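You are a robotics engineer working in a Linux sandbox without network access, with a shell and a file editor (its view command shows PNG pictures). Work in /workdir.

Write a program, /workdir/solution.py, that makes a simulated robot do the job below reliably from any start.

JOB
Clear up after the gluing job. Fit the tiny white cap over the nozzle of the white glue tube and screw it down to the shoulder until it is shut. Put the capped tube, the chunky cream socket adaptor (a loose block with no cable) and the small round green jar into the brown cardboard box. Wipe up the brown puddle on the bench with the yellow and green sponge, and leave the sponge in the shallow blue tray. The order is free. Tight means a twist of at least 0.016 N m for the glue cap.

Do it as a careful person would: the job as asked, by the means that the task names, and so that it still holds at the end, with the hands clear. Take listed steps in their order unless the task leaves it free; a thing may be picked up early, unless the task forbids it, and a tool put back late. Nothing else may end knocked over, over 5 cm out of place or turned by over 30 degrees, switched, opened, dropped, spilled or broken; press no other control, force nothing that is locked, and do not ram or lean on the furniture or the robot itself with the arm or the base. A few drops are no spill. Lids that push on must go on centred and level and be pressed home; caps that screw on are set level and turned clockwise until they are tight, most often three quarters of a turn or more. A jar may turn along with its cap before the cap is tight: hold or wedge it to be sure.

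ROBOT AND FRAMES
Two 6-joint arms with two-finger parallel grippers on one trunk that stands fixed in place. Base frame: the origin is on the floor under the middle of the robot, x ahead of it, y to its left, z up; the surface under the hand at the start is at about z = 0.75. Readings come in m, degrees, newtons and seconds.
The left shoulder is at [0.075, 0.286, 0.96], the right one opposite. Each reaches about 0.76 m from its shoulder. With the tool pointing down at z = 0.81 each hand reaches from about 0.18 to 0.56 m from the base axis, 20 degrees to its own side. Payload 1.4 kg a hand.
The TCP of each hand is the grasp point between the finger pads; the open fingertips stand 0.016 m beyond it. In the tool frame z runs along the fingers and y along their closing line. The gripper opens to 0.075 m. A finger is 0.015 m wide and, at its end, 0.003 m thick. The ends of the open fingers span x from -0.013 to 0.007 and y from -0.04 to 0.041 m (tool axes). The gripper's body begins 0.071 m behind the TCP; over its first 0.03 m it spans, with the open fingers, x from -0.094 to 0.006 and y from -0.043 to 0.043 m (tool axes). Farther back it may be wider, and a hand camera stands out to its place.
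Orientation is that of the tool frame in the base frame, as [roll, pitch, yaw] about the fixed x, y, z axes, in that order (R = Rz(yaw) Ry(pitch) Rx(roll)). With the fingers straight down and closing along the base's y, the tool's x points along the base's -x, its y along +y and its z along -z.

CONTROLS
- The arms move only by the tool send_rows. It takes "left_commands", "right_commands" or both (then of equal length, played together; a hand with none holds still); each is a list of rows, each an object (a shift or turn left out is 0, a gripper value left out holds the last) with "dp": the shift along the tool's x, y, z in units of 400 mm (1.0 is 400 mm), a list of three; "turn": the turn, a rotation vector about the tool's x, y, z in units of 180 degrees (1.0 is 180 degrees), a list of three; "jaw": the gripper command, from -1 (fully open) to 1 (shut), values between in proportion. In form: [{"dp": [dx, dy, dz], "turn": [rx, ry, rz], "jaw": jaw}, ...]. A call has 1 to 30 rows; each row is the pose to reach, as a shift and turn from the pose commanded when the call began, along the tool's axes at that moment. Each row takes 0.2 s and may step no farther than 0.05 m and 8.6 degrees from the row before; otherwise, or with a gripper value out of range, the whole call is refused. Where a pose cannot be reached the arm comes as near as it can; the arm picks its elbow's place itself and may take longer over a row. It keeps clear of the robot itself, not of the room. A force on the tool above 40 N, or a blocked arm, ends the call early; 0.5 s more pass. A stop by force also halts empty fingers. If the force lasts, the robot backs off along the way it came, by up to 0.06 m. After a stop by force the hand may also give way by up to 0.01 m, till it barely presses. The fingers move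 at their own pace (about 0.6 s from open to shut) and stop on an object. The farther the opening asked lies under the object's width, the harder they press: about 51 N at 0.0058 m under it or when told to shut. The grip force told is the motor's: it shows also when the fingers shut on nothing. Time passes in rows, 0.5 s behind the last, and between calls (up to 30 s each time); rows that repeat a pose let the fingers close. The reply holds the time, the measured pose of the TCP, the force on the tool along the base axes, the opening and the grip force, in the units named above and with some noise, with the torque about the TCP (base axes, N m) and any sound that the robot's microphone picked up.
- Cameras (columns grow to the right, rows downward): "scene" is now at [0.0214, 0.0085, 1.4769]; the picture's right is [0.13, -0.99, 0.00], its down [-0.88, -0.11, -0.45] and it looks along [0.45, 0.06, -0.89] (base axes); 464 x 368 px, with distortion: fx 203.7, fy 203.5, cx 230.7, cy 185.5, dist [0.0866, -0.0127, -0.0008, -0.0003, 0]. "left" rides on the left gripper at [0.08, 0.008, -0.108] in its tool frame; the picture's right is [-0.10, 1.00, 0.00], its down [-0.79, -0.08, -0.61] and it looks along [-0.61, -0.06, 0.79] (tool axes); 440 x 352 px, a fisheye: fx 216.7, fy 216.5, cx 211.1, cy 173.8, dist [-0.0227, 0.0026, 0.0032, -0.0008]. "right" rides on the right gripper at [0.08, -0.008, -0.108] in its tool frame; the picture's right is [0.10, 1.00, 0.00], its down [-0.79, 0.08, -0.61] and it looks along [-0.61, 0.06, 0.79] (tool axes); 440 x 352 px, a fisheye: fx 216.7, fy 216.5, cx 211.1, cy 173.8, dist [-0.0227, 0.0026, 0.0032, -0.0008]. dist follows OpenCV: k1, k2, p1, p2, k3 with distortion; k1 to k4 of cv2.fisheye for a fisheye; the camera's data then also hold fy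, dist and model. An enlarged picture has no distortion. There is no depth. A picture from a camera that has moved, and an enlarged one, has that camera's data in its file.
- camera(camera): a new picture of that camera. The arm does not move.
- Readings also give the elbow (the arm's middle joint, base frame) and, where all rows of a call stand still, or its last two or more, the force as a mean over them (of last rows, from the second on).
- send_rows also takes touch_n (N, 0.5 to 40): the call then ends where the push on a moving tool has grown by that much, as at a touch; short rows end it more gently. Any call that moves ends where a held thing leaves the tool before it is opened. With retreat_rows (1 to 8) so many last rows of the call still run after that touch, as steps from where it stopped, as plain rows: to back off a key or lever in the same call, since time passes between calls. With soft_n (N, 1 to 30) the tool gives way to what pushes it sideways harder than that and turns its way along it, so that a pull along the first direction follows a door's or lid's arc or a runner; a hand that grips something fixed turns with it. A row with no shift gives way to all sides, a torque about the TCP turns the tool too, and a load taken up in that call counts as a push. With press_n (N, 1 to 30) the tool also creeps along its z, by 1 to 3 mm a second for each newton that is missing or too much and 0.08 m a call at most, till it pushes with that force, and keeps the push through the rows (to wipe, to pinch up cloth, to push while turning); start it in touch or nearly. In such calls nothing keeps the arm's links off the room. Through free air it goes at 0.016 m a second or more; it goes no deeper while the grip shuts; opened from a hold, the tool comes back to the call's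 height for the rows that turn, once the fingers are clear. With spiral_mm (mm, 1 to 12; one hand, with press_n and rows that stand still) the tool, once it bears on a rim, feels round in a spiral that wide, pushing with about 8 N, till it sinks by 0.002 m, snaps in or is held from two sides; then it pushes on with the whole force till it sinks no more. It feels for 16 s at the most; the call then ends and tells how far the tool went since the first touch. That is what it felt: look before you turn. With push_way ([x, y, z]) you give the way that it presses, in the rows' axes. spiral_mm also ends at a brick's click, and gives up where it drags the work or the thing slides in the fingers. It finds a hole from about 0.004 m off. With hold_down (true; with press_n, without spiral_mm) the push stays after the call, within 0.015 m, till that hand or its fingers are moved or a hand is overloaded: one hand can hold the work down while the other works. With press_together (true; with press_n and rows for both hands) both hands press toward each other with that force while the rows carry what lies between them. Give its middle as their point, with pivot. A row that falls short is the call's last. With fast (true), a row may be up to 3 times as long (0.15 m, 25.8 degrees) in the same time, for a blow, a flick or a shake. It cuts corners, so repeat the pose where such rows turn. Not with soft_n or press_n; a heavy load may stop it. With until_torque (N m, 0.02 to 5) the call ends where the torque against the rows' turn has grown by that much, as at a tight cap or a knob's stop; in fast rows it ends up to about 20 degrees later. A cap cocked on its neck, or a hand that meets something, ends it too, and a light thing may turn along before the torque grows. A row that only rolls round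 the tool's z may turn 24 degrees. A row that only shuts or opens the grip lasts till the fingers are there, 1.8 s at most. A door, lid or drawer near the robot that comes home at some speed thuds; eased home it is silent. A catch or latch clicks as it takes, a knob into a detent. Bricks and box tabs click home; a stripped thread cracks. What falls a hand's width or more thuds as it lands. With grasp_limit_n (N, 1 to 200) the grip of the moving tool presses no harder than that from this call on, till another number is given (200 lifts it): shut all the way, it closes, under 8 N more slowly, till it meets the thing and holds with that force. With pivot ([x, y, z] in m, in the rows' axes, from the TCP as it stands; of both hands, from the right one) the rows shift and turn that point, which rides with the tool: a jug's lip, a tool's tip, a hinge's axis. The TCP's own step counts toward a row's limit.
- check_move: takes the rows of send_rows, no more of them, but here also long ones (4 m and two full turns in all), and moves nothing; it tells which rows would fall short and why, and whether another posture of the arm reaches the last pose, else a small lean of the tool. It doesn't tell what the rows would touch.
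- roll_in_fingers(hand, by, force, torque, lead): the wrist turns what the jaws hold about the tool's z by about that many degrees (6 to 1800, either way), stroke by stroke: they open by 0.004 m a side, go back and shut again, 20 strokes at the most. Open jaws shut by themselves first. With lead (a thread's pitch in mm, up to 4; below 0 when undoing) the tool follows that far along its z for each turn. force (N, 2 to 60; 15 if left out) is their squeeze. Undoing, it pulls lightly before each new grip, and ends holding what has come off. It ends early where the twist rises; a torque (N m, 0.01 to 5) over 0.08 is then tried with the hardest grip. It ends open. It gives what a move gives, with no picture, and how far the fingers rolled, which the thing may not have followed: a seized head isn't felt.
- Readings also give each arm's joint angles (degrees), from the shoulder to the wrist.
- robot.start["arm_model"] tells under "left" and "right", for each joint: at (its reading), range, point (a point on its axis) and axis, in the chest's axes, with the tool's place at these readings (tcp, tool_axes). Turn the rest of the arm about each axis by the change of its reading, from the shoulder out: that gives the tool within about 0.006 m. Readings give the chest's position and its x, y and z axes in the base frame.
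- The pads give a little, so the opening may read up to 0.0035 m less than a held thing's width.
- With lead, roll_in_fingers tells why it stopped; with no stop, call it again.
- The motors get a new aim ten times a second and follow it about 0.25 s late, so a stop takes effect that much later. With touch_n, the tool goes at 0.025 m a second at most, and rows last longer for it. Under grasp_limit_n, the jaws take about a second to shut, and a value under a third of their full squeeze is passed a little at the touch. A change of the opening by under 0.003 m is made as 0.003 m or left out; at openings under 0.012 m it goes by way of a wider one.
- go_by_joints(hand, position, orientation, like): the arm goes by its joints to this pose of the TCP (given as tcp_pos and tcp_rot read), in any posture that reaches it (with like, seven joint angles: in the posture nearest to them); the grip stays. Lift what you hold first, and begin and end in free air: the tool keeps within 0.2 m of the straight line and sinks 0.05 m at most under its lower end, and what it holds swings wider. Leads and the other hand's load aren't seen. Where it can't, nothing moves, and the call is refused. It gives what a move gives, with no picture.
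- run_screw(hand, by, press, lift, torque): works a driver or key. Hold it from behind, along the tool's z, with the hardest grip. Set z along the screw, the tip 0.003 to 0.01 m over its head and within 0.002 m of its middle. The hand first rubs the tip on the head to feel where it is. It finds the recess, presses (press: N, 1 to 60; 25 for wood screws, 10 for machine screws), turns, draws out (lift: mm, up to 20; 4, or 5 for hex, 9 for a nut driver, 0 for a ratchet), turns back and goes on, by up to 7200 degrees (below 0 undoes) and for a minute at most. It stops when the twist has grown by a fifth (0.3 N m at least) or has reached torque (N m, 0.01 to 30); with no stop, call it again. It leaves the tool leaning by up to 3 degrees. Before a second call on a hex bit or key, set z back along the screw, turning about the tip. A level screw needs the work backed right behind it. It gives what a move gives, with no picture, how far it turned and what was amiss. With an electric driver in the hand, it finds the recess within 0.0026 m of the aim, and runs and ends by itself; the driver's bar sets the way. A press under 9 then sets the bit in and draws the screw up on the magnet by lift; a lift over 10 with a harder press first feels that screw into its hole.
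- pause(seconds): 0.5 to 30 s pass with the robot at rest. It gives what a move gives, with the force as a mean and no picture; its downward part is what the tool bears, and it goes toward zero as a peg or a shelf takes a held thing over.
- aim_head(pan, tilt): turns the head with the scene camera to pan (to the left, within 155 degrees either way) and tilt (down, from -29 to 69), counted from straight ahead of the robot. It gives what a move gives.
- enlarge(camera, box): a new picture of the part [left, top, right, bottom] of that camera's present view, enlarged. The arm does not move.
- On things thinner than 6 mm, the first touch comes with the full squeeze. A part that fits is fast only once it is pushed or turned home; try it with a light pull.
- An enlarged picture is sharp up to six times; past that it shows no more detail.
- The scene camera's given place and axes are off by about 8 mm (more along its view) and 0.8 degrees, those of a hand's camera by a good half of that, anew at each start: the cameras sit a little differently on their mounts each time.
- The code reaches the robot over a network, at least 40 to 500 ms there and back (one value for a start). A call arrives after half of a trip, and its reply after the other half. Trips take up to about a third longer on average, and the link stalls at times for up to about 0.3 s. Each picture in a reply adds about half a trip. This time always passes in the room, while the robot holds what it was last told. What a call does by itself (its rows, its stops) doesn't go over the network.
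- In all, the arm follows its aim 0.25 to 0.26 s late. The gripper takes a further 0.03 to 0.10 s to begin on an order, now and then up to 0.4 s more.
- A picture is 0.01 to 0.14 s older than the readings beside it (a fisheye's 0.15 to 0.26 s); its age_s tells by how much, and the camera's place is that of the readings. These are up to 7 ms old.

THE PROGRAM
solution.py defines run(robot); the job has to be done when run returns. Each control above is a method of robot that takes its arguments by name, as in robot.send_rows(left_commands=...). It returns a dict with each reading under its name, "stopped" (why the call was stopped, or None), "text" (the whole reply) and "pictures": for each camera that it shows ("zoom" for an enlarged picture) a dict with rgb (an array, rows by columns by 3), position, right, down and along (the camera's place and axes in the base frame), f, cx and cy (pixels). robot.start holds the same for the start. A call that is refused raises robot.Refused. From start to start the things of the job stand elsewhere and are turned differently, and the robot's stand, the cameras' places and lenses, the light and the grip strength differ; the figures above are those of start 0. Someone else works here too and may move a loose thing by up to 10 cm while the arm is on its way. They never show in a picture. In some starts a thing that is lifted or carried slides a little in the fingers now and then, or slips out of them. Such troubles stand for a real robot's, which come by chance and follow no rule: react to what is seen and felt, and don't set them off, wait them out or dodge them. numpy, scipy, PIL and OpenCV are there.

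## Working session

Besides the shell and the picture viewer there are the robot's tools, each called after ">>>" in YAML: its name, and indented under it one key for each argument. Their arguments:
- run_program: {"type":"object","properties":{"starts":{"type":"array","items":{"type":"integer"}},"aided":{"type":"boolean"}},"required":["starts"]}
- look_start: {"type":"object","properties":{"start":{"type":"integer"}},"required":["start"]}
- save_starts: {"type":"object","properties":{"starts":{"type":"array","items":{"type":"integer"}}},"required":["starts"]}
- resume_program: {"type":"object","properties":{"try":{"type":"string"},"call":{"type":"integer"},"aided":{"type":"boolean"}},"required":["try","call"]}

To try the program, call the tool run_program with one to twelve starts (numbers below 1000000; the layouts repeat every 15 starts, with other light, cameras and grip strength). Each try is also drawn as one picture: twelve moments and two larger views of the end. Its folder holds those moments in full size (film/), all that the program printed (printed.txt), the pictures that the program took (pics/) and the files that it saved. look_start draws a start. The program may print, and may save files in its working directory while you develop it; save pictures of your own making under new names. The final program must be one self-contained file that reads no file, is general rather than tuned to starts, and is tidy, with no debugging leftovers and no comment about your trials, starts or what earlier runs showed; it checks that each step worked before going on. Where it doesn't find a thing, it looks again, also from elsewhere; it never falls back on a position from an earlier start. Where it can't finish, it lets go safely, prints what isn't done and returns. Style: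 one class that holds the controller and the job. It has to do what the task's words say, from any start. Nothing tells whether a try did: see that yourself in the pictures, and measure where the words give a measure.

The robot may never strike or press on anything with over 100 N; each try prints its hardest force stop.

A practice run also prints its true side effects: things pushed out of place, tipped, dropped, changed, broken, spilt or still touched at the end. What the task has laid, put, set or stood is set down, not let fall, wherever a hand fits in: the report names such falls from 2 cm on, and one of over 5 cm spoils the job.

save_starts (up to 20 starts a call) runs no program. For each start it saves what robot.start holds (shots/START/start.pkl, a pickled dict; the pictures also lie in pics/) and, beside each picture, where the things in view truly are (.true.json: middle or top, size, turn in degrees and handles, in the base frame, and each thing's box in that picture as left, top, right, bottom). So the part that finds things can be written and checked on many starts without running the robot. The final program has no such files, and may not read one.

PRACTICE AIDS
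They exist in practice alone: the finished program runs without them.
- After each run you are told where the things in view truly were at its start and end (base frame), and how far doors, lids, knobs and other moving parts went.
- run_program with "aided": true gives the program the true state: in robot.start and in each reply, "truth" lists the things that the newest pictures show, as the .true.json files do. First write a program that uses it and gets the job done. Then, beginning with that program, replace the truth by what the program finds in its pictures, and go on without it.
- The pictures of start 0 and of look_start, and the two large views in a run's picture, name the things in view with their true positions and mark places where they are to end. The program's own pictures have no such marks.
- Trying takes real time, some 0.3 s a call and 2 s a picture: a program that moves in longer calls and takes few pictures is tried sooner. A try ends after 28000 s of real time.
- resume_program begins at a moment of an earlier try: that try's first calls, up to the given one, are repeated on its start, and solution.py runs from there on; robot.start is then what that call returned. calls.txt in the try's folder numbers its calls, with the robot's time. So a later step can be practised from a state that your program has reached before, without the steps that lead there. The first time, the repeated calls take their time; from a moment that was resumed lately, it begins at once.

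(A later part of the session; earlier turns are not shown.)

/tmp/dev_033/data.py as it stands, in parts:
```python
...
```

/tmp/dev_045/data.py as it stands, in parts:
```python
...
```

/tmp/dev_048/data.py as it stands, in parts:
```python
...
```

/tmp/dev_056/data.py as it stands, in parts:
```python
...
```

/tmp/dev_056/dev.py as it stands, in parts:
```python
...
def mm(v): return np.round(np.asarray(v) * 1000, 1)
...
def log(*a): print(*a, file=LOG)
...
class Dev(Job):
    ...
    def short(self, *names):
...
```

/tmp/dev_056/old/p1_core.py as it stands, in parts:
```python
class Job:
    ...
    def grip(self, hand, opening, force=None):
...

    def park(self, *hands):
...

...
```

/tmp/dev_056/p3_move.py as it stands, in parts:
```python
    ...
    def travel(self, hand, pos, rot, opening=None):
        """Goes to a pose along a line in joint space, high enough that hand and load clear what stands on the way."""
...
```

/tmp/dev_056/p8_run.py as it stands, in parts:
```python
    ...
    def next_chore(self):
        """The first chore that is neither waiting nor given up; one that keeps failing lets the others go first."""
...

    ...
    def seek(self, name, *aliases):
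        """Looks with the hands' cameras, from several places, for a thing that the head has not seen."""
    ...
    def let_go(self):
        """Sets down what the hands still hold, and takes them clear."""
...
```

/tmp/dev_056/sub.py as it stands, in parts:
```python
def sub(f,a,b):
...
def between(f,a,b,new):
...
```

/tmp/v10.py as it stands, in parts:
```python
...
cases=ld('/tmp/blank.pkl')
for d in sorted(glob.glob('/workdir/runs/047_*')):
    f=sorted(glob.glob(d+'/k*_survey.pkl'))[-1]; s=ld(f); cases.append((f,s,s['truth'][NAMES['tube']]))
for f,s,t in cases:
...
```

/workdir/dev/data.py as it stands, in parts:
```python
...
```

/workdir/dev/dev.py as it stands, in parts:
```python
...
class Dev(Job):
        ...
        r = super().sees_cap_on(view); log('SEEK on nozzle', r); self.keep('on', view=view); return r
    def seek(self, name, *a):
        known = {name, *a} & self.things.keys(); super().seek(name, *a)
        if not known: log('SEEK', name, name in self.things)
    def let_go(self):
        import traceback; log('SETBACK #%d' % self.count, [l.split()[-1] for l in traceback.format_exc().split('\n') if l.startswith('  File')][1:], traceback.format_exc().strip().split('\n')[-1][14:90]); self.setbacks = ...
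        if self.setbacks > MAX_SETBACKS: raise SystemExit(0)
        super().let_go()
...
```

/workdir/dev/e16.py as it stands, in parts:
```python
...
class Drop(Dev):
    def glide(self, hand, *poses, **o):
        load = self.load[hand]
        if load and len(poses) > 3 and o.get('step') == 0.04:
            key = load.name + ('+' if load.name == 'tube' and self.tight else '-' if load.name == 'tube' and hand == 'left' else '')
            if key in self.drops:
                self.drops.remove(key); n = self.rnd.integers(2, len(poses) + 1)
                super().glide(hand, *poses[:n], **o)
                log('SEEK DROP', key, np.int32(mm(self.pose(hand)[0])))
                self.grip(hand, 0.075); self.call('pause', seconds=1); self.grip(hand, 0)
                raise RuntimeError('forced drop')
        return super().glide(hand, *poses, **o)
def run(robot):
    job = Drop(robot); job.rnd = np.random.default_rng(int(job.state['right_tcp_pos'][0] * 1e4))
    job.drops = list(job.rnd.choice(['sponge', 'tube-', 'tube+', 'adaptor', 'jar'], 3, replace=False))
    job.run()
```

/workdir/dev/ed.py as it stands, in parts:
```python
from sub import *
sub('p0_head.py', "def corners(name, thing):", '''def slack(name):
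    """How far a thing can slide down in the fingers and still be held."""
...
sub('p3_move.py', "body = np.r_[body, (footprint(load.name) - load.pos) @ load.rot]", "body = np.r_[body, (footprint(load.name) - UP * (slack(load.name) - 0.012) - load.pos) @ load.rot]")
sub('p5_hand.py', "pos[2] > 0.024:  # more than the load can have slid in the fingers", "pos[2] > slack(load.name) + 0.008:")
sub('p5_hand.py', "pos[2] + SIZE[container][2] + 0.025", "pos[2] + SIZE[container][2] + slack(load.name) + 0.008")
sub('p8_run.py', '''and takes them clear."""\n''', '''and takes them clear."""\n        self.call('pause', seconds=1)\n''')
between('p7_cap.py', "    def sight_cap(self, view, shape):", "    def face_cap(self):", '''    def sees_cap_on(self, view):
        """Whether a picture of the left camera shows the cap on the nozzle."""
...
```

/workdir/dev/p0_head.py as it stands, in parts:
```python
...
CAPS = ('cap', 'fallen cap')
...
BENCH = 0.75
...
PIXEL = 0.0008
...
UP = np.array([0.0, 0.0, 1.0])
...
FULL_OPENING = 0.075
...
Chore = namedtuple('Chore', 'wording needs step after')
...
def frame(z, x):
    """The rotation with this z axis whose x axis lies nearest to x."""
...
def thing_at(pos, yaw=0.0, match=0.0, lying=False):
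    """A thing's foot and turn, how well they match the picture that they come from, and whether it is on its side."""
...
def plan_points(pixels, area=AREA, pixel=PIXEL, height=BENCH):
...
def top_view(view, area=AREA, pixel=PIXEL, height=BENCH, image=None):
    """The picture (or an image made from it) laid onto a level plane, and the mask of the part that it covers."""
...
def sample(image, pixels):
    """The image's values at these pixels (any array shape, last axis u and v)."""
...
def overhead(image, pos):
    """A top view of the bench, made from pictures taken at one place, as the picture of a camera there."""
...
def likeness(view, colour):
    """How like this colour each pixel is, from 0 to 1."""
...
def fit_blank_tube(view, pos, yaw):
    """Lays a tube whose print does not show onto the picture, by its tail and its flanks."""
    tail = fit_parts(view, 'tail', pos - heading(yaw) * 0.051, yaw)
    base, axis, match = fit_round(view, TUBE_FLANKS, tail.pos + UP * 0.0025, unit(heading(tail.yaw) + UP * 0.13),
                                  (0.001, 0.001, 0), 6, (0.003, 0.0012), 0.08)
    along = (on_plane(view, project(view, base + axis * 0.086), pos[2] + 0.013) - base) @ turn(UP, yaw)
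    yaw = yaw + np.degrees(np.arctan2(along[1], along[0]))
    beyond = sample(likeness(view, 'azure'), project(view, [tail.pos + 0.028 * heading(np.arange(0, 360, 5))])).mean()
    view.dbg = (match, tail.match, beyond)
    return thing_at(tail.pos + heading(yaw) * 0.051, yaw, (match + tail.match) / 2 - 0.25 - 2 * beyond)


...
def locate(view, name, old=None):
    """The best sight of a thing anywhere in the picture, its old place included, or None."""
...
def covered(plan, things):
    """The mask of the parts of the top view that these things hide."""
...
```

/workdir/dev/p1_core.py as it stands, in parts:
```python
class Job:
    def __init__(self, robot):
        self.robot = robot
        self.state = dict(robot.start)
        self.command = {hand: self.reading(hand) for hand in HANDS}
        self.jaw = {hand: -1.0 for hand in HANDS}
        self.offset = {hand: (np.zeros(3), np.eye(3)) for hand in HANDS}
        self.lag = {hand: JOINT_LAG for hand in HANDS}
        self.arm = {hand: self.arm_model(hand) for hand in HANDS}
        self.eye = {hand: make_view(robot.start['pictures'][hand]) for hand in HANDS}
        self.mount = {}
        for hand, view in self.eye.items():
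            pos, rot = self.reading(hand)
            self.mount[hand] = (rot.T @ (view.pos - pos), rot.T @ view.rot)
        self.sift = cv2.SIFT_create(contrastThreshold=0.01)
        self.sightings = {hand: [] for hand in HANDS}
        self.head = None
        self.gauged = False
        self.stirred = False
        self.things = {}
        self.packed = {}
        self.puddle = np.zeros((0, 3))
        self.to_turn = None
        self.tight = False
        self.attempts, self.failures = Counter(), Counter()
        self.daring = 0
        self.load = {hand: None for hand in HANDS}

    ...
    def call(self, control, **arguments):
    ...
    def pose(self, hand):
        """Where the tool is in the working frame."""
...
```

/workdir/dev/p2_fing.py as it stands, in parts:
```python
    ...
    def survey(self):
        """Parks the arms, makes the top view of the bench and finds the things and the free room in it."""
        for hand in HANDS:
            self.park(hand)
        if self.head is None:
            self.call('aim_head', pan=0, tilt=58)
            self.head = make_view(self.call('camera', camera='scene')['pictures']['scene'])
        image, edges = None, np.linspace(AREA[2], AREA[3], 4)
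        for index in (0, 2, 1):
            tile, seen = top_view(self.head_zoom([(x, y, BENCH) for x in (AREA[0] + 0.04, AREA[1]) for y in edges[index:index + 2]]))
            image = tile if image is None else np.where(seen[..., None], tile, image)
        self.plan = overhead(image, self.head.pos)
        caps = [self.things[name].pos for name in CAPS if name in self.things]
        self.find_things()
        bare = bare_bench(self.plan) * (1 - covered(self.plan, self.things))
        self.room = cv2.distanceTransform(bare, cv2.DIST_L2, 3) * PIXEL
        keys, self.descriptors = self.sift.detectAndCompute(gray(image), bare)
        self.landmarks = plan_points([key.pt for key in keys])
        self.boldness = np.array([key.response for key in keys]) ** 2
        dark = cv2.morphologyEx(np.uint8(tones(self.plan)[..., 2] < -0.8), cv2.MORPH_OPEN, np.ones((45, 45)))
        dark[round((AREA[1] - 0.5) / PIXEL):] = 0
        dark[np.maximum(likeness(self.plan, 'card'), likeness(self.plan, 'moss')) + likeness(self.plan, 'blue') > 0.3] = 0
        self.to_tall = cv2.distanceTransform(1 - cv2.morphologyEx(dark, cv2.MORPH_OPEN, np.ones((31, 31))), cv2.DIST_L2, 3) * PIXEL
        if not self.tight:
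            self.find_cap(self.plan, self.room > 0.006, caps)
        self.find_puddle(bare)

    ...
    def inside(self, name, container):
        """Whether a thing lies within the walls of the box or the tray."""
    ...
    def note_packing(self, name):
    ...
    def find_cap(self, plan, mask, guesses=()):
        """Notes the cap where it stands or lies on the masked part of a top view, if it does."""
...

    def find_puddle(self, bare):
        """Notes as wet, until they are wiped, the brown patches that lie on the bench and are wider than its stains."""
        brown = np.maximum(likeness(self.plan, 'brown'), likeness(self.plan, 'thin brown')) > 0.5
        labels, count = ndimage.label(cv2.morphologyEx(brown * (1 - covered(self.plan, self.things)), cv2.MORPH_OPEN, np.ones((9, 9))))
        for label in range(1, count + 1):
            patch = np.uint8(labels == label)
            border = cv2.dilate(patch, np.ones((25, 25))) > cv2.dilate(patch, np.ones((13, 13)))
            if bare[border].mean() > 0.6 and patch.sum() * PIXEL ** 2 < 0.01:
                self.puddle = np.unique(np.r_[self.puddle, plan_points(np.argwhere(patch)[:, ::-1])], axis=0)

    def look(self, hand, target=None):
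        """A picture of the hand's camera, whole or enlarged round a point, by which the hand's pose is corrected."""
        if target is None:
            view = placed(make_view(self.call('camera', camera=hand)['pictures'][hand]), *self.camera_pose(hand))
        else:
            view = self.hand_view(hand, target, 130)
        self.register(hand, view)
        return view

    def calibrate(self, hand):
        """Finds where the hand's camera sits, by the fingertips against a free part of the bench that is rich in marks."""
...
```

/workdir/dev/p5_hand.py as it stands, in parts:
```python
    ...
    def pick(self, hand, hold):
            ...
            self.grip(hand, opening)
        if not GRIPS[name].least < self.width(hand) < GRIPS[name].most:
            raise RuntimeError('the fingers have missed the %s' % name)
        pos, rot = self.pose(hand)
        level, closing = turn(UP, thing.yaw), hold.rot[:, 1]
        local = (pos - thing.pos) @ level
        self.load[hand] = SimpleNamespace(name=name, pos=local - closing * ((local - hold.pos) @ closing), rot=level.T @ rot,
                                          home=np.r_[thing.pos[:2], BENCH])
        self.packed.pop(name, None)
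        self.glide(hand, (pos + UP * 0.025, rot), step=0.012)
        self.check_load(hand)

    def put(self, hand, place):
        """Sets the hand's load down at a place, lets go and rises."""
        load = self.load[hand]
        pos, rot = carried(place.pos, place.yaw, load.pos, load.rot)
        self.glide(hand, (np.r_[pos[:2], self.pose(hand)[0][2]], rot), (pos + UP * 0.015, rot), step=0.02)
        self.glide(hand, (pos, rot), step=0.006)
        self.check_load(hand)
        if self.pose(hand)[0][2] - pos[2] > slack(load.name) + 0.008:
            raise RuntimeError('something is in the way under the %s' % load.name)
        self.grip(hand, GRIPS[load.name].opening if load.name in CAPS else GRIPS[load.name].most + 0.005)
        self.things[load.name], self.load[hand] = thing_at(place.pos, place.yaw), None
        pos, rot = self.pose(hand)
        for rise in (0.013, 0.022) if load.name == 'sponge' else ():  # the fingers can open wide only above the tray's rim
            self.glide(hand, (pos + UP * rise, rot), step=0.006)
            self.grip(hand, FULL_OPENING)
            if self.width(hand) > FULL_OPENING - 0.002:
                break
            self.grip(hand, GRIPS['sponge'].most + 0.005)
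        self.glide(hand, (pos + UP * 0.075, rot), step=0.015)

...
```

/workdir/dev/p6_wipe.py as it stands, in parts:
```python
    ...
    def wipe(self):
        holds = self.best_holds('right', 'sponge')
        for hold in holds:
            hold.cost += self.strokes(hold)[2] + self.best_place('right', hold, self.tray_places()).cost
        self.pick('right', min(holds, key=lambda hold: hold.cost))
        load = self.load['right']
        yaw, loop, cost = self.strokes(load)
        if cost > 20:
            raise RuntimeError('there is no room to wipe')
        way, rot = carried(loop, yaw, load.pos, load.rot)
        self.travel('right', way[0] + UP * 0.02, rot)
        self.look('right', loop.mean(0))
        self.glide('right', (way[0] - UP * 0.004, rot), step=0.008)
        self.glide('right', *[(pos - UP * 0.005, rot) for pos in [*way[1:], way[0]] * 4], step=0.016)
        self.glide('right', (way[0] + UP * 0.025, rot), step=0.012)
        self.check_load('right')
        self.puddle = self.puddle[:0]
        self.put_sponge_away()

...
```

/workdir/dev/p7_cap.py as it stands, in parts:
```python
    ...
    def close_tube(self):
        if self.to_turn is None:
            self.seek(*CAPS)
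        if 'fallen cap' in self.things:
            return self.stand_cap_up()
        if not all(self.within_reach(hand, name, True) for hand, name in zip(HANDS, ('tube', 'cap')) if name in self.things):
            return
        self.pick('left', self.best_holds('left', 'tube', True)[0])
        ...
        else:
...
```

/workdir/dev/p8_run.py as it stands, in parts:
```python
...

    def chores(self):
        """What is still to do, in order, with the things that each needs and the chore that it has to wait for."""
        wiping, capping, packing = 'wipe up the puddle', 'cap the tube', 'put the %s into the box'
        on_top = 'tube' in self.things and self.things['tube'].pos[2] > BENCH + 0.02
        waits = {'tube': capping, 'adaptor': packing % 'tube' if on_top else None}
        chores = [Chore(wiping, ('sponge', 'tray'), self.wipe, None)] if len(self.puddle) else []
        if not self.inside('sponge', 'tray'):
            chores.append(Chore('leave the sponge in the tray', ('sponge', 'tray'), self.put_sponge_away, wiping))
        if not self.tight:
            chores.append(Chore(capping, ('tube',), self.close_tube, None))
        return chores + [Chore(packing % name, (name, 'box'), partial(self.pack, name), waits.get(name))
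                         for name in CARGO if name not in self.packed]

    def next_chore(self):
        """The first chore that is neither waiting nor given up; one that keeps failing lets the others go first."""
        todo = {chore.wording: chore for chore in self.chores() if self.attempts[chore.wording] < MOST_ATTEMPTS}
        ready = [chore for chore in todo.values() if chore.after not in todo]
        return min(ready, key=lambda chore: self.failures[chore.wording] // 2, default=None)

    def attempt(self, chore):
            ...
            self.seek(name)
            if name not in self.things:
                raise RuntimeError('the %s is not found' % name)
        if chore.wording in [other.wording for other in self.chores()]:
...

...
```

```bash
cd /workdir/dev; sed -i "s#/workdir/runs/047_\*#/workdir/runs/05[6]_*#; s#\[-1\]; s=ld(f)#[3]; s=ld(f)#" /tmp/v10.py; sed -i "s#glob.glob('/workdir/runs/05\[6\]_\*')#glob.glob('/workdir/runs/056_*')+glob.glob('/workdir/runs/041_*')#; s#cases.append((f,s,s\['truth'\]\[NAMES\['tube'\]\]))#cases.append((f,s,s['truth'].get(NAMES['tube']) or dict(centre=s['things']['tube'].pos)))#" /tmp/v10.py; python3 /tmp/v10.py
```

```text
041_start31/k317 true (0.62, 'print') false [(np.float32(0.31), [0.51, 0.61, 0.0]), (np.float32(0.29), [0.73, 0.43, 0.02])]
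041_start32/k197 true (np.float32(0.58), [0.98, 0.67, 0.0]) false [(np.float32(0.3), [0.72, 0.46, 0.02]), (np.float32(0.29), [0.68, 0.49, 0.02])]
041_start34/k107 true (np.float32(0.64), [0.89, 0.89, 0.0]) false [(np.float32(0.53), [0.67, 0.89, 0.0]), (np.float32(0.33), [0.78, 0.47, 0.02])]
056_start10/k415 true (np.float32(0.56), [0.99, 0.63, 0.0]) false [(np.float32(0.38), [0.84, 0.47, 0.01]), (np.float32(0.32), [0.72, 0.47, 0.01])]
056_start5/k146 true (np.float32(0.48), [0.87, 0.6, 0.0]) false [(np.float32(0.31), [0.73, 0.46, 0.02]), (np.float32(0.29), [0.68, 0.46, 0.02])]
056_start5/k178 true (np.float32(0.51), [0.73, 0.8, 0.0]) false [(np.float32(0.4), [0.49, 0.8, 0.0]), (0.32, 'print')]
041_start31/k131 true (0.8, 'print') false [(np.float32(0.3), [0.73, 0.44, 0.02]), (np.float32(0.29), [0.7, 0.44, 0.02])]
041_start32/k197 true (np.float32(0.58), [0.98, 0.67, 0.0]) false [(np.float32(0.3), [0.72, 0.46, 0.02]), (np.float32(0.29), [0.68, 0.49, 0.02])]
041_start33/k233 true None false [(np.float32(0.32), [0.74, 0.47, 0.02]), (np.float32(0.29), [0.67, 0.47, 0.02])]
041_start34/k107 true (np.float32(0.64), [0.89, 0.89, 0.0]) false [(np.float32(0.53), [0.67, 0.89, 0.0]), (np.float32(0.33), [0.78, 0.47, 0.02])]
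041_start37/k238 true (0.77, 'print') false [(np.float32(0.44), [0.56, 0.82, 0.0]), (np.float32(0.34), [0.78, 0.45, 0.01])]
041_start42/k102 true (0.75, 'print') false [(np.float32(0.38), [0.4, 0.86, 0.0]), (np.float32(0.33), [0.77, 0.45, 0.02])]
056_start0/k092 true (0.77, 'print') false [(np.float32(0.35), [0.31, 0.89, 0.0]), (0.34, 'print')]
056_start10/k094 true (0.76, 'print') false [(np.float32(0.36), [0.33, 0.89, 0.0]), (np.float32(0.33), [0.74, 0.48, 0.02])]
056_start12/k095 true (0.78, 'print') false [(np.float32(0.39), [0.41, 0.87, 0.0]), (np.float32(0.3), [0.71, 0.47, 0.02])]
056_start2/k092 true (0.75, 'print') false [(np.float32(0.36), [0.48, 0.74, 0.0]), (np.float32(0.3), [0.72, 0.45, 0.02])]
056_start5/k084 true (np.float32(0.46), [0.68, 0.74, 0.0]) false [(0.74, 'print'), (np.float32(0.37), [0.51, 0.74, 0.0])]
056_start9/k097 true (0.67, 'print') false [(np.float32(0.33), [0.79, 0.46, 0.02]), (np.float32(0.32), [0.37, 0.78, 0.0])]
```

```bash
cd /workdir/dev; python3 - <<'E'
from sub import *
sub('p0_head.py',"    view.dbg = (match, tail.match, beyond)\n","")
sub('p0_head.py',"    beyond = sample(likeness(view, 'azure')","    blue_around = sample(likeness(view, 'azure')")
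sub('p0_head.py',"(match + tail.match) / 2 - 0.25 - 2 * beyond)","(match + tail.match) / 2 - 0.28 - 2 * blue_around)")
between('p2_fing.py','    def find_puddle(','    def look(','''    def find_puddle(self, view):
        """Notes as wet, until they are wiped, the brown patches that lie on the bench and are wider than its stains."""
        brown = top_view(view, image=np.maximum(likeness(view, 'brown'), likeness(view, 'thin brown')))[0] > 0.5
        wet = cv2.morphologyEx(brown * (1 - covered(self.plan, self.things)), cv2.MORPH_OPEN, np.ones((9, 9)))
        labels, count = ndimage.label(wet)
        for label in range(1, count + 1):
            patch = np.uint8(labels == label)
            border = cv2.dilate(patch, np.ones((25, 25))) > cv2.dilate(patch, np.ones((13, 13)))
            if (self.room[border] > 0).mean() > 0.6 and patch.sum() * PIXEL ** 2 < 0.01:
                self.puddle = np.unique(np.r_[self.puddle, plan_points(np.argwhere(patch)[:, ::-1])], axis=0)

    def knows(self, name):
        """Whether the place of a thing, or of the puddle, is known."""
        if name == 'puddle':
            return len(self.puddle) > 0
        return any(kind in self.things for kind in (CAPS if name == 'cap' else [name]))

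''')
sub('p2_fing.py',"self.find_puddle(bare)","self.find_puddle(self.plan)")
sub('p1_core.py',"        self.puddle = np.zeros((0, 3))\n","        self.unsettled = set()\n        self.puddle, self.wiped = np.zeros((0, 3)), False\n")
sub('p6_wipe.py',"self.puddle = self.puddle[:0]","self.puddle, self.wiped = self.puddle[:0], True")
sub('p5_hand.py',"        self.packed.pop(name, None)\n","        self.packed.pop(name, None)\n        self.unsettled.add(name)\n")
sub('p5_hand.py',"thing_at(place.pos, place.yaw), None\n","thing_at(place.pos, place.yaw), None\n        self.unsettled.discard(load.name)\n")
sub('p7_cap.py',"self.seek(*CAPS)","self.seek('cap')")
between('p8_run.py','    def chores(','    def next_chore(','''    def chores(self):
        """What is still to do, in order, with the things that each needs and the chore that it has to wait for.

        A thing that has fallen from the fingers is not in its place until it has been set down there.
        """
        wiping, capping, packing = 'wipe up the puddle', 'cap the tube', 'put the %s into the box'
        on_top = 'tube' in self.things and self.things['tube'].pos[2] > BENCH + 0.02
        waits, chores = {'tube': capping, 'adaptor': packing % 'tube' if on_top else None}, []
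        if self.knows('puddle') or not self.wiped:
            chores.append(Chore(wiping, ('puddle', 'sponge', 'tray'), self.wipe, None))
        if not self.inside('sponge', 'tray') or 'sponge' in self.unsettled:
            chores.append(Chore('leave the sponge in the tray', ('sponge', 'tray'), self.put_sponge_away, wiping))
        if not self.tight:
            chores.append(Chore(capping, ('tube',), self.close_tube, None))
        return chores + [Chore(packing % name, (name, 'box'), partial(self.pack, name), waits.get(name))
                         for name in CARGO if name not in self.packed or name in self.unsettled]

''')
sub('p8_run.py',"            if name not in self.things:\n","            if not self.knows(name):\n")
between('p8_run.py','    def seek(','    def let_go(','''    def seek(self, name):
        """Looks with the hands' cameras, from several places, for what the head has not seen."""
        for hand, side in (('right', -0.12), ('right', -0.36), ('left', 0.12), ('left', 0.36)):
            if self.knows(name):
                break
            if not self.sightings[hand]:
                self.calibrate(hand)
            spot = np.array([0.44, side, BENCH])
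            self.travel(hand, spot + UP * 0.17, frame(-UP, (0, side, 0)), FULL_OPENING)
            view = self.look(hand, spot)
            if name == 'puddle':
                self.find_puddle(view)
            elif name == 'cap':
                image, seen = top_view(view)
                self.find_cap(overhead(image, view.pos), cv2.erode(np.uint8(seen), np.ones((41, 41))) * (self.room > 0.006))
            elif thing := locate(view, name):
                self.things[name] = thing
                if name in CARGO:
                    self.note_packing(name)
            if self.knows(name) or abs(side) > 0.3:
                self.park(hand)

''')
between('dev.py','    def seek(','    def let_go(','''    def seek(self, name):
        known = self.knows(name); super().seek(name)
        if not known: log('SEEK', name, self.knows(name))
''')
E
cat > e17.py <<'E'
MAX_SETBACKS = 14
class Drop(Dev):
    def glide(self, hand, *poses, **o):
        load = self.load[hand]
        if load and len(poses) > 3 and o.get('step') == 0.04 and self.drops.get(load.name):
            self.drops[load.name] -= 1
            n = self.rnd.integers(1, len(poses) // 2 + 1) if self.drops[load.name] or load.name != self.late else len(poses)
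            super().glide(hand, *poses[:n], **o)
            log('SEEK DROP', load.name, np.int32(mm(self.pose(hand)[0])))
            self.grip(hand, 0.075); self.call('pause', seconds=1); self.grip(hand, 0)
            raise RuntimeError('forced drop')
        return super().glide(hand, *poses, **o)
    def survey(self):
        super().survey(); log('SEEK', self.short('adaptor', 'jar', 'tube').replace('adaptor', 'a'), [n for n in ('adaptor', 'jar', 'tube') if n not in self.things], 'lying' * ('jar' in self.things and self.things['jar'].lying))
    def chores(self):
        return [c for c in super().chores() if c.wording.startswith('put')]
def run(robot):
    job = Drop(robot); job.rnd = np.random.default_rng(int(job.state['right_tcp_pos'][0] * 1e4))
    job.tight = True; job.late = job.rnd.choice(['adaptor', 'jar', 'tube'])
    job.drops = {'adaptor': 2, 'jar': 3, 'tube': 1}
    job.run()
E
./mk.sh e17.py; cat sm.py
```

```text
import sys, glob, re
for pat in sys.argv[1:]:
  for d in sorted(glob.glob('/workdir/runs/%s*' % pat), key=lambda f: (f.split('_start')[0], int(f.split('start')[1]))):
    try: L = open(d + '/log.txt').read()
    except FileNotFoundError: continue
    L = L.replace('fallen cap', 'fallen')
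    out = []
    for line in L.split('\n'):
        if line.startswith('PICK'): w = line.split(); out.append('%s:%s%s' % (w[1][0].upper(), w[2][:3], '(%s)' % w[4] if float(w[4]) > 2 else ''))
        elif line.startswith(('SEEK', 'GAUGE')): out.append(line[:40])
        elif line.startswith('SETBACK'): out.append('\n    !!' + re.sub(r"[',]", '', line[8:200]) + '\n   ')
        elif line.startswith('  sight') and float(line.split('q')[-1]) < 0.4: out.append('q' + line.split('q')[-1])
        elif line.startswith('  sight') and max(abs(float(v)) for v in re.search(r'\[(.*)\]', line).group(1).split()) > 20: out.append('moved' + re.sub(' +', ' ', re.search(r'\[.*\]', line).group(0)))
        elif line.startswith('  STAGE') and line.split()[1] in '2345':
            lat = [float(v) for v in re.search(r'lat \[(.*?)\]', line).group(1).split()]; out.append('s%.1f' % sum(v * v for v in lat) ** .5)
        elif line.startswith('  STROKE'): w = line.split(); out.append('w%s:%s%s' % (w[4], w[2], '*' if w[1] == 'True' else ''))
        elif line.startswith(' |H ') and out and 'None' not in line:
            out[-1] = out[-1].split('/')[0] + '/' + line.split()[1]
        elif 'stopped in row' in line and 'TEXT' in line and 'torque grew' not in line and 'left the tool' not in line: out.append(line[:150])
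    q = {}
    for tag, v in re.findall(r'\|(\w+) q(-?[\d.]+)', L): q[tag] = min(q.get(tag, 9), float(v))
    last = [l for l in L.split('\n') if l.startswith('SURVEY')]
    calls = re.findall(r'^#(\d+) (\d+)s', L, re.M)
    print(d.split('/')[-1], calls[-1] if calls else '', ' '.join(out), '| low', {k: v for k, v in q.items() if v < 0.56}, '|', re.sub(r"[',]", '', last[-1][last[-1].index('wet'):]) if last else '')
```

>>> run_program:
  starts: [1,3,4,6,7,8]
  aided: true

```text
start 1: the program ran to its end; ended at 698 s after 324 calls; force stops 0; side effects: sponge was laid on the spill, not wiped over it; picture: runs/057_start1/film.png
truly, at the start (base frame, m): screen glue tube middle [0.5, -0.108, 0.796], turned 89.0 degrees; box for repaired phones middle [0.427, 0.289, 0.78], turned 19.0 degrees; cream socket adaptor middle [0.5, -0.114, 0.769], turned 90.0 degrees; flux jar middle [0.52, 0.02, 0.762], turned 90.0 degrees; sponge middle [0.352, -0.317, 0.766]; parts tray top [0.42, -0.443, 0.751], turned 147.0 degrees; parts tray middle [0.42, -0.443, 0.759], turned 149.0 degrees; green flux lid middle [0.52, 0.02, 0.771], turned 90.0 degrees; hot air heat knob middle [0.569, -0.452, 0.808], turned to -0.0 degrees (shut -120.0, open 120.0); yellow screwdriver middle [0.613, -0.228, 0.756], turned 87.0 degrees; hot air station plug middle [0.61, 0.15, 0.783], turned 90.0 degrees; red screwdriver middle [0.636, -0.238, 0.756], turned 98.0 degrees; hot air station middle [0.645, -0.466, 0.817], turned -90.0 degrees; hot air station flex middle [0.613, -0.082, 0.757]; charging hub plug middle [0.61, 0.247, 0.783], turned 90.0 degrees
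truly, at the end (base frame, m): screen glue tube middle [0.382, 0.28, 0.76], turned 110.0 degrees; box for repaired phones middle [0.427, 0.289, 0.78], turned 19.0 degrees; cream socket adaptor middle [0.448, 0.327, 0.772], turned 109.0 degrees; flux jar middle [0.465, 0.258, 0.775], turned 152.0 degrees; sponge middle [0.352, -0.317, 0.766]; parts tray top [0.42, -0.443, 0.751], turned 147.0 degrees; parts tray middle [0.42, -0.443, 0.759], turned 149.0 degrees; green flux lid middle [0.464, 0.249, 0.776], turned 152.0 degrees; hot air heat knob middle [0.569, -0.452, 0.808], turned to -0.0 degrees (shut -120.0, open 120.0)
truly, parts that move: hot air heat knob turns from -120 (shut) to 120 (open) degrees: -0 at the start, -0 to -0 on the way, -0 at the end; hot air switch turns from 12 (shut) to -12 (open) degrees: 12 at the start, 12 to 12 on the way, 12 at the end; iron heat knob turns from -120 (shut) to 120 (open) degrees: 0 at the start, 0 to 0 on the way, 0 at the end
Setback: forced drop
Setback: the adaptor is not where it was
Setback: forced drop
Setback: forced drop
Setback: forced drop
Setback: forced drop
Setback: forced drop
Setback: the fingers have missed the jar
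Setback: the fingers have missed the jar

start 3: the program ran to its end; ended at 523 s after 280 calls; force stops 0; side effects: sponge was laid on the spill, not wiped over it; picture: runs/057_start3/film.png
truly, at the start (base frame, m): screen glue tube middle [0.5, -0.058, 0.796], turned 89.0 degrees; box for repaired phones middle [0.432, 0.347, 0.78], turned -62.0 degrees; cream socket adaptor middle [0.5, -0.064, 0.769], turned 90.0 degrees; flux jar middle [0.52, 0.07, 0.762], turned 90.0 degrees; sponge middle [0.405, -0.278, 0.766]; parts tray top [0.52, -0.29, 0.751], turned 88.0 degrees; green flux lid middle [0.52, 0.07, 0.771], turned 90.0 degrees; parts tray middle [0.52, -0.29, 0.759], turned 90.0 degrees; yellow screwdriver middle [0.613, -0.178, 0.756], turned 87.0 degrees; hot air heat knob middle [0.569, -0.402, 0.808], turned to -0.0 degrees (shut -120.0, open 120.0); hot air station flex middle [0.613, -0.032, 0.757]; red screwdriver middle [0.636, -0.188, 0.756], turned 98.0 degrees; hot air station plug middle [0.61, 0.2, 0.783], turned 90.0 degrees
truly, at the end (base frame, m): screen glue tube middle [0.439, 0.301, 0.761], turned -153.0 degrees; box for repaired phones middle [0.431, 0.348, 0.78], turned -62.0 degrees; cream socket adaptor middle [0.429, 0.394, 0.772], turned 118.0 degrees; flux jar middle [0.374, 0.36, 0.765], turned 136.0 degrees; sponge middle [0.405, -0.278, 0.766]; parts tray top [0.52, -0.29, 0.751], turned 88.0 degrees; green flux lid middle [0.374, 0.36, 0.774], turned 136.0 degrees; hot air heat knob middle [0.569, -0.402, 0.808], turned to -0.0 degrees (shut -120.0, open 120.0); black phone charger middle [0.61, 0.394, 0.792], turned 90.0 degrees; soldering station plug middle [0.61, 0.491, 0.783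], turned 90.0 degrees; parts tray middle [0.52, -0.29, 0.759], turned 90.0 degrees
truly, parts that move: hot air heat knob turns from -120 (shut) to 120 (open) degrees: -0 at the start, -0 to -0 on the way, -0 at the end; hot air switch turns from 12 (shut) to -12 (open) degrees: 12 at the start, 12 to 12 on the way, 12 at the end; iron heat knob turns from -120 (shut) to 120 (open) degrees: 0 at the start, 0 to 0 on the way, 0 at the end
Setback: forced drop
Setback: the adaptor is not where it was
Setback: forced drop
Setback: forced drop
Setback: forced drop
Setback: forced drop
Setback: forced drop

start 4: the program ran to its end; ended at 562 s after 289 calls; force stops 0; side effects: flux was dropped, not set down; sponge was laid on the spill, not wiped over it; flux jar was let fall 8 cm into its place; picture: runs/057_start4/film.png
truly, at the start (base frame, m): screen glue tube middle [0.5, -0.108, 0.796], turned 89.0 degrees; box for repaired phones middle [0.427, 0.25, 0.78], turned -78.0 degrees; cream socket adaptor middle [0.5, -0.114, 0.769], turned 90.0 degrees; flux jar middle [0.52, 0.02, 0.762], turned 90.0 degrees; sponge middle [0.41, -0.3, 0.766]; parts tray top [0.409, -0.42, 0.751], turned 15.0 degrees; parts tray middle [0.409, -0.42, 0.759], turned 17.0 degrees; green flux lid middle [0.52, 0.02, 0.771], turned 90.0 degrees; hot air heat knob middle [0.569, -0.452, 0.808], turned to -0.0 degrees (shut -120.0, open 120.0); yellow screwdriver middle [0.613, -0.228, 0.756], turned 87.0 degrees; hot air station plug middle [0.61, 0.15, 0.783], turned 90.0 degrees; red screwdriver middle [0.636, -0.238, 0.756], turned 98.0 degrees; hot air station flex middle [0.613, -0.082, 0.757]; hot air station middle [0.645, -0.466, 0.817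], turned -90.0 degrees; grey phone battery middle [0.645, 0.0, 0.753], turned 172.0 degrees
truly, at the end (base frame, m): screen glue tube middle [0.422, 0.207, 0.761], turned -168.0 degrees; box for repaired phones middle [0.427, 0.251, 0.78], turned -78.0 degrees; cream socket adaptor middle [0.389, 0.278, 0.772], turned -169.0 degrees; flux jar middle [0.453, 0.299, 0.775], turned -70.0 degrees; sponge middle [0.41, -0.3, 0.766]; parts tray top [0.409, -0.42, 0.751], turned 15.0 degrees; parts tray middle [0.409, -0.42, 0.759], turned 17.0 degrees; green flux lid middle [0.462, 0.302, 0.776], turned -70.0 degrees; hot air heat knob middle [0.569, -0.452, 0.808], turned to -0.0 degrees (shut -120.0, open 120.0); soldering station plug middle [0.61, 0.441, 0.783], turned 90.0 degrees
truly, parts that move: hot air heat knob turns from -120 (shut) to 120 (open) degrees: -0 at the start, -0 to -0 on the way, -0 at the end; hot air switch turns from 12 (shut) to -12 (open) degrees: 12 at the start, 12 to 12 on the way, 12 at the end; soldering station switch turns from 12 (shut) to -12 (open) degrees: 12 at the start, 12 to 12 on the way, 12 at the end
Setback: forced drop
Setback: forced drop
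Setback: forced drop
Setback: forced drop
Setback: forced drop
Setback: forced drop

start 6: the program ran to its end; ended at 557 s after 290 calls; force stops 0; side effects: sponge was laid on the spill, not wiped over it; picture: runs/057_start6/film.png
truly, at the start (base frame, m): screen glue tube middle [0.5, -0.059, 0.796], turned 89.0 degrees; box for repaired phones middle [0.424, 0.316, 0.78], turned -52.0 degrees; cream socket adaptor middle [0.5, -0.064, 0.769], turned 90.0 degrees; flux jar middle [0.52, 0.07, 0.762], turned 90.0 degrees; sponge middle [0.408, -0.378, 0.766]; parts tray top [0.506, -0.236, 0.751], turned -173.0 degrees; green flux lid middle [0.52, 0.07, 0.771], turned 90.0 degrees; parts tray middle [0.506, -0.236, 0.759], turned -171.0 degrees; hot air heat knob middle [0.569, -0.402, 0.808], turned to -0.0 degrees (shut -120.0, open 120.0); yellow screwdriver middle [0.613, -0.178, 0.756], turned 87.0 degrees; hot air station plug middle [0.61, 0.2, 0.783], turned 90.0 degrees; hot air station flex middle [0.613, -0.032, 0.757]; red screwdriver middle [0.636, -0.188, 0.756], turned 98.0 degrees; grey phone battery middle [0.645, 0.05, 0.753], turned 172.0 degrees
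truly, at the end (base frame, m): screen glue tube middle [0.45, 0.285, 0.761], turned 37.0 degrees; box for repaired phones middle [0.422, 0.319, 0.78], turned -51.0 degrees; cream socket adaptor middle [0.387, 0.334, 0.772], turned 39.0 degrees; flux jar middle [0.422, 0.398, 0.765], turned 84.0 degrees; sponge middle [0.408, -0.378, 0.766]; parts tray top [0.506, -0.236, 0.751], turned -173.0 degrees; green flux lid middle [0.422, 0.398, 0.774], turned 84.0 degrees; hot air heat knob middle [0.569, -0.402, 0.808], turned to -0.0 degrees (shut -120.0, open 120.0)
truly, parts that move: hot air heat knob turns from -120 (shut) to 120 (open) degrees: -0 at the start, -0 to -0 on the way, -0 at the end; hot air switch turns from 12 (shut) to -12 (open) degrees: 12 at the start, 12 to 12 on the way, 12 at the end; soldering station switch turns from 12 (shut) to -12 (open) degrees: 12 at the start, 12 to 12 on the way, 12 at the end; iron heat knob turns from -120 (shut) to 120 (open) degrees: 0 at the start, 0 to 0 on the way, 0 at the end
Setback: forced drop
Setback: forced drop
Setback: forced drop
Setback: forced drop
Setback: forced drop
Setback: forced drop

start 7: the program ran to its end; ended at 700 s after 366 calls; force stops 0; side effects: flux was dropped, not set down; sponge was laid on the spill, not wiped over it; flux jar was let fall 7 cm into its place; picture: runs/057_start7/film.png
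truly, at the start (base frame, m): screen glue tube middle [0.5, -0.058, 0.796], turned 89.0 degrees; box for repaired phones middle [0.402, 0.26, 0.78], turned 54.0 degrees; cream socket adaptor middle [0.5, -0.064, 0.769], turned 90.0 degrees; flux jar middle [0.52, 0.07, 0.762], turned 90.0 degrees; sponge middle [0.381, -0.374, 0.766]; parts tray top [0.512, -0.261, 0.751], turned 88.0 degrees; green flux lid middle [0.52, 0.07, 0.771], turned 90.0 degrees; parts tray middle [0.512, -0.261, 0.759], turned 90.0 degrees; yellow screwdriver middle [0.613, -0.178, 0.756], turned 87.0 degrees; hot air heat knob middle [0.569, -0.402, 0.808], turned to -0.0 degrees (shut -120.0, open 120.0); hot air station plug middle [0.61, 0.2, 0.783], turned 90.0 degrees; hot air station flex middle [0.613, -0.032, 0.757]; red screwdriver middle [0.636, -0.188, 0.756], turned 98.0 degrees
truly, at the end (base frame, m): screen glue tube middle [0.376, 0.227, 0.761], turned -37.0 degrees; box for repaired phones middle [0.404, 0.259, 0.78], turned 53.0 degrees; cream socket adaptor middle [0.393, 0.308, 0.772], turned 144.0 degrees; flux jar middle [0.47, 0.25, 0.765], turned -31.0 degrees; sponge middle [0.381, -0.374, 0.766]; parts tray top [0.512, -0.261, 0.751], turned 88.0 degrees; green flux lid middle [0.47, 0.25, 0.774], turned -31.0 degrees; hot air heat knob middle [0.569, -0.402, 0.808], turned to -0.0 degrees (shut -120.0, open 120.0); soldering station plug middle [0.61, 0.491, 0.783], turned 90.0 degrees; black phone charger middle [0.61, 0.394, 0.792], turned 90.0 degrees; parts tray middle [0.512, -0.261, 0.759], turned 90.0 degrees
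truly, parts that move: hot air heat knob turns from -120 (shut) to 120 (open) degrees: -0 at the start, -0 to -0 on the way, -0 at the end; hot air switch turns from 12 (shut) to -12 (open) degrees: 12 at the start, 12 to 12 on the way, 12 at the end
Setback: forced drop
Setback: forced drop
Setback: the adaptor is not where it was
Setback: forced drop
Setback: forced drop
Setback: forced drop
Setback: forced drop
Setback: the jar is not where it was
Setback: the jar is not where it was
Setback: the jar is not where it was

start 8: the program ran to its end; ended at 742 s after 346 calls; force stops 0; side effects: adaptor was dropped, not set down; sponge was laid on the spill, not wiped over it; cream socket adaptor was let fall 11 cm into its place; picture: runs/057_start8/film.png
truly, at the start (base frame, m): screen glue tube middle [0.5, -0.109, 0.796], turned 89.0 degrees; box for repaired phones middle [0.413, 0.293, 0.78], turned -27.0 degrees; cream socket adaptor middle [0.5, -0.114, 0.769], turned 90.0 degrees; flux jar middle [0.52, 0.02, 0.762], turned 90.0 degrees; sponge middle [0.379, -0.367, 0.766]; parts tray top [0.479, -0.441, 0.751], turned -102.0 degrees; green flux lid middle [0.52, 0.02, 0.771], turned 90.0 degrees; parts tray middle [0.479, -0.441, 0.759], turned -100.0 degrees; hot air heat knob middle [0.569, -0.452, 0.808], turned to -0.0 degrees (shut -120.0, open 120.0); yellow screwdriver middle [0.613, -0.228, 0.756], turned 87.0 degrees; red screwdriver middle [0.636, -0.238, 0.756], turned 98.0 degrees; hot air station plug middle [0.61, 0.15, 0.783], turned 90.0 degrees; hot air station flex middle [0.613, -0.082, 0.757]; hot air station middle [0.645, -0.466, 0.817], turned -90.0 degrees
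truly, at the end (base frame, m): screen glue tube middle [0.458, 0.256, 0.761], turned -125.0 degrees; box for repaired phones middle [0.413, 0.293, 0.78], turned -27.0 degrees; cream socket adaptor middle [0.367, 0.286, 0.772], turned -118.0 degrees; flux jar middle [0.391, 0.351, 0.775], turned -26.0 degrees; sponge middle [0.379, -0.367, 0.766]; parts tray top [0.479, -0.441, 0.751], turned -102.0 degrees; green flux lid middle [0.394, 0.359, 0.776], turned -26.0 degrees; parts tray middle [0.479, -0.441, 0.759], turned -100.0 degrees; hot air heat knob middle [0.569, -0.452, 0.808], turned to -0.0 degrees (shut -120.0, open 120.0); soldering station plug middle [0.61, 0.441, 0.783], turned 90.0 degrees
truly, parts that move: hot air heat knob turns from -120 (shut) to 120 (open) degrees: -0 at the start, -0 to -0 on the way, -0 at the end; hot air switch turns from 12 (shut) to -12 (open) degrees: 12 at the start, 12 to 12 on the way, 12 at the end; soldering station switch turns from 12 (shut) to -12 (open) degrees: 12 at the start, 12 to 12 on the way, 12 at the end; iron heat knob turns from -120 (shut) to 120 (open) degrees: 0 at the start, 0 to 0 on the way, 0 at the end
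Setback: forced drop
Setback: forced drop
Setback: forced drop
Setback: forced drop
Setback: the fingers have missed the jar
Setback: forced drop
Setback: forced drop
```

```bash
cd /workdir/dev; for s in 4 7 8 1; do echo "== $s"; grep -E "^(SEEK|PICK|PUT|SETBACK)" /workdir/runs/057_start$s/log.txt | sed -E "s/ z \[.*//; s/\['attempt', //; s/[',]+ / /g" | cut -c1-150 | tail -13; done; cat /workdir/runs/057*/log.txt | grep -oE "^SEEK a [0-9,-]+ y[-0-9]+ t[0-9A-Za-z]+" | awk '{print $NF}' | sort | uniq -c; cat /workdir/runs/057*/log.txt | grep -oE "jar [0-9,-]+ y[-0-9]+ t[0-9A-Za-z]+" | sort -u | awk '{print $NF}' | sort | uniq -c
```

```text
== 4
SEEK DROP jar [487  55 870]
SETBACK #205 'pack 'put_into 'travel 'glide'] forced drop
SEEK a 446,25,769 y128 t0 jar 431,122,762 y16 t0 tube 422,207,761 y-168 t82 [] 
PICK left adaptor cost -0.3
PUT left adaptor [390.7 273.3 753. ] 372 cost -0.5
SEEK a 390,278,772 y-169 t0 jar 431,122,762 y16 t0 tube 422,207,761 y-168 t82 [] 
PICK left jar cost 4.3
SEEK DROP jar [423 253 866]
SETBACK #255 'pack 'put_into 'travel 'glide'] forced drop
SEEK a 389,278,772 y-169 t0 jar 462,285,775 y-75 t85 tube 422,207,761 y-168 t82 [] 
PICK left jar cost 2.9
PUT left jar [459.1 294.6 753. ] 372 cost 0.4
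SEEK a 389,278,772 y-169 t0 jar 453,299,775 y-70 t85 tube 422,207,761 y-168 t82 [] 
== 7
SEEK a 398,305,772 y145 t0 jar 448,232,765 y8 t0 tube 375,228,761 y-37 t82 [] 
PICK left jar cost 8.9
SETBACK #298 'pack 'pick 'pick 'sight 'sight'] the jar is not where it was
SEEK a 398,305,772 y145 t0 jar 448,232,765 y8 t0 tube 375,228,761 y-37 t82 [] 
PICK left jar cost 5.1
SETBACK #314 'pack 'pick 'pick 'sight 'sight'] the jar is not where it was
SEEK a 399,303,772 y144 t0 jar 449,230,765 y8 t0 tube 375,227,761 y-37 t82 [] 
PICK left jar cost 5.4
SETBACK #327 'pack 'pick 'pick 'sight 'sight'] the jar is not where it was
SEEK a 399,303,772 y144 t0 jar 449,230,765 y8 t0 tube 375,227,761 y-37 t82 [] 
PICK left jar cost 7.5
PUT left jar [438.7 257.6 753. ] 353 cost 0.7
SEEK a 393,308,772 y144 t0 jar 470,250,765 y-31 t0 tube 376,227,761 y-37 t82 [] 
== 8
PUT left adaptor [373.4 286.5 753. ] 423 cost -0.5
SEEK a 368,286,772 y-118 t0 jar 504,64,772 y68 t85 tube 458,256,761 y-125 t82 [] lying
PICK left jar cost 3.2
SEEK DROP jar [478 148 876]
SETBACK #281 'pack 'put_into 'travel 'glide'] forced drop
SEEK a 367,286,772 y-118 t0 jar 360,147,772 y14 t85 tube 458,256,761 y-125 t82 [] lying
PICK left jar cost 3.2
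SEEK DROP jar [371 205 873]
SETBACK #305 'pack 'put_into 'travel 'glide'] forced drop
SEEK a 367,286,772 y-118 t0 jar 567,68,772 y-150 t85 tube 458,256,761 y-125 t82 [] lying
PICK left jar cost 3.8
PUT left jar [398.4 353.4 753. ] 243 cost 1.3
SEEK a 367,286,772 y-118 t0 jar 391,351,775 y-26 t85 tube 458,256,761 y-125 t82 [] 
== 1
PICK left jar cost 0.4
SEEK DROP jar [514 144 866]
SETBACK #246 'pack 'put_into 'travel 'glide'] forced drop
SEEK a 448,327,772 y109 t0 jar 514,151,772 y91 t85 tube 382,280,760 y110 t82 [] 
PICK left jar cost 0.4
SETBACK #268 'pack 'pick 'pick'] the fingers have missed the jar
SEEK a 448,327,772 y109 t0 jar 518,151,772 y84 t85 tube 382,280,760 y110 t82 [] 
PICK left jar cost 0.4
SETBACK #289 'pack 'pick 'pick'] the fingers have missed the jar
SEEK a 448,327,772 y109 t0 jar 520,151,772 y75 t85 tube 382,280,760 y110 t82 [] 
PICK left jar cost 0.4
PUT left jar [480.5 254.3 753. ] 79 cost 0.4
SEEK a 448,327,772 y109 t0 jar 465,258,775 y152 t85 tube 382,280,760 y110 t82 [] 
     80 t0
     19 t0
     12 t85
```

```bash
cd /workdir/dev; for s in 1 3 6 8 4 7; do echo "== $s"; grep -E "^(SEEK|PUT)" /workdir/runs/057_start$s/log.txt | grep -A2 "DROP" | grep -v "^--" | sed -E "s/ y-?[0-9]+ t/ t/g; s/ cost.*//" | cut -c6-100 | paste -sd'|' | sed 's/|DROP/\nDROP/g' | cut -c1-170; done
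```

```text
== 1
DROP tube [422 -34 844]|a 506,-113,769 t0 jar 520,20,762 t0 tube 357,-43,757 t82 [] |eft tube [388.9 290.2 753. ] 109
DROP adaptor [454 -45 836]|a 440,-48,769 t0 jar 520,20,762 t0 tube 382,280,760 t82 [] 
DROP jar [480 120 872]|a 440,-48,769 t0 jar 481,132,772 t85 tube 382,280,760 t82 [] lying
DROP jar [493 164 869]|a 440,-48,769 t0 jar 503,143,762 t0 tube 382,280,760 t82 [] 
DROP adaptor [474  59 888]|a 452,75,769 t0 jar 503,143,762 t0 tube 382,280,760 t82 [] |eft adaptor [465.5 329.8 753. ] 288
DROP jar [514 144 866]|a 448,327,772 t0 jar 514,151,772 t85 tube 382,280,760 t82 [] |a 448,327,772 t0 jar 518,151,772 t85 tube 382,280,760 t82 [] 
== 3
DROP tube [381  15 844]|a 500,-63,769 t0 jar 520,70,762 t0 tube 379,7,758 t82 [] |eft tube [437.2 317.4 753. ] 387
DROP adaptor [441   5 890]|a 447,15,769 t0 jar 520,70,762 t0 tube 439,301,761 t82 [] 
DROP jar [518  90 871]|a 447,15,769 t0 jar 521,70,762 t0 tube 439,301,761 t82 [] 
DROP jar [516  88 859]|a 447,15,769 t0 jar 520,70,762 t0 tube 439,301,761 t82 [] 
DROP adaptor [460 109 878]|a 463,86,769 t0 jar 527,68,762 t0 tube 439,301,761 t82 [] |eft adaptor [429.1 409.9 753. ] 298
DROP jar [521  86 869]|a 429,394,772 t0 jar 525,70,762 t0 tube 439,301,761 t82 [] |eft jar [372.  377.6 753. ] 447
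== 6
DROP tube [500 -68 841]|a 507,-62,769 t0 jar 520,70,762 t0 tube 495,-60,796 t82 [] |ight tube [420.   0. 750.] 240
DROP adaptor [510 -55 817]|a 501,-64,769 t0 jar 520,70,762 t0 tube 451,282,761 t82 [] 
DROP adaptor [420 -18 818]|a 426,-35,769 t0 jar 520,70,762 t0 tube 451,282,761 t82 [] 
DROP jar [526  73 868]|a 426,-35,769 t0 jar 520,70,762 t0 tube 451,282,761 t82 [] 
DROP jar [519 148 865]|a 426,-35,769 t0 jar 511,140,762 t0 tube 451,282,761 t82 [] |eft adaptor [390.6 336.8 753. ] 219
DROP jar [513 177 863]|a 388,332,772 t0 jar 499,168,762 t0 tube 451,282,761 t82 [] |eft jar [429.4 407.4 753. ] 339
== 8
DROP tube [ 495 -122  841]|a 503,-113,769 t0 jar 520,20,762 t0 tube 493,-114,796 t82 [] |ight tube [420. -40. 750.] 210
DROP adaptor [463 -86 817]|a 456,-91,769 t0 jar 520,20,762 t0 tube 447,261,761 t82 [] 
DROP adaptor [414 280 894]|a 405,279,772 t0 jar 520,20,762 t0 tube 454,258,761 t82 [] 
DROP jar [518  22 872]|a 405,279,772 t0 jar 504,65,772 t85 tube 454,258,761 t82 [] |a 405,279,772 t0 jar 504,64,772 t85 tube 454,258,761 t82 [] lying
DROP jar [478 148 876]|a 367,286,772 t0 jar 360,147,772 t85 tube 458,256,761 t82 [] lying
DROP jar [371 205 873]|a 367,286,772 t0 jar 567,68,772 t85 tube 458,256,761 t82 [] lying|eft jar [398.4 353.4 753. ] 243
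== 4
DROP tube [ 490 -127  838]|a 506,-114,769 t0 jar 520,20,762 t0 tube 493,-113,796 t82 [] |ight tube [400. -60. 750.] 210
DROP adaptor [437 -86 816]|a 442,-78,769 t0 jar 520,20,762 t0 tube 422,207,761 t82 [] 
DROP adaptor [455  22 891]|a 446,25,769 t0 jar 520,20,762 t0 tube 422,207,761 t82 [] 
DROP jar [506  17 872]|a 446,25,769 t0 jar 497,48,762 t0 tube 422,207,761 t82 [] 
DROP jar [487  55 870]|a 446,25,769 t0 jar 431,122,762 t0 tube 422,207,761 t82 [] |eft adaptor [390.7 273.3 753. ] 372
DROP jar [423 253 866]|a 389,278,772 t0 jar 462,285,775 t85 tube 422,207,761 t82 [] |eft jar [459.1 294.6 753. ] 372
== 7
DROP tube [474 -71 844]|a 505,-63,769 t0 jar 520,70,762 t0 tube 497,-57,796 t82 [] |ight tube [400.   0. 750.] 240
DROP adaptor [478 -56 887]|a 501,-60,769 t0 jar 520,70,762 t0 tube 375,229,761 t82 [] |a 451,2,769 t0 jar 520,70,762 t0 tube 375,229,761 t82 [] 
DROP jar [491  91 864]|a 451,2,769 t0 jar 512,95,762 t0 tube 375,229,761 t82 [] 
DROP jar [488  90 863]|a 451,2,769 t0 jar 510,95,762 t0 tube 375,229,761 t82 [] 
DROP adaptor [425   3 887]|a 448,10,769 t0 jar 510,95,762 t0 tube 375,229,761 t82 [] |eft adaptor [379.7 306.5 753. ] 325
DROP jar [385 245 867]|a 398,305,772 t0 jar 448,232,765 t0 tube 375,228,761 t82 [] |a 398,305,772 t0 jar 448,232,765 t0 tube 375,228,761 t82 [] 
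```

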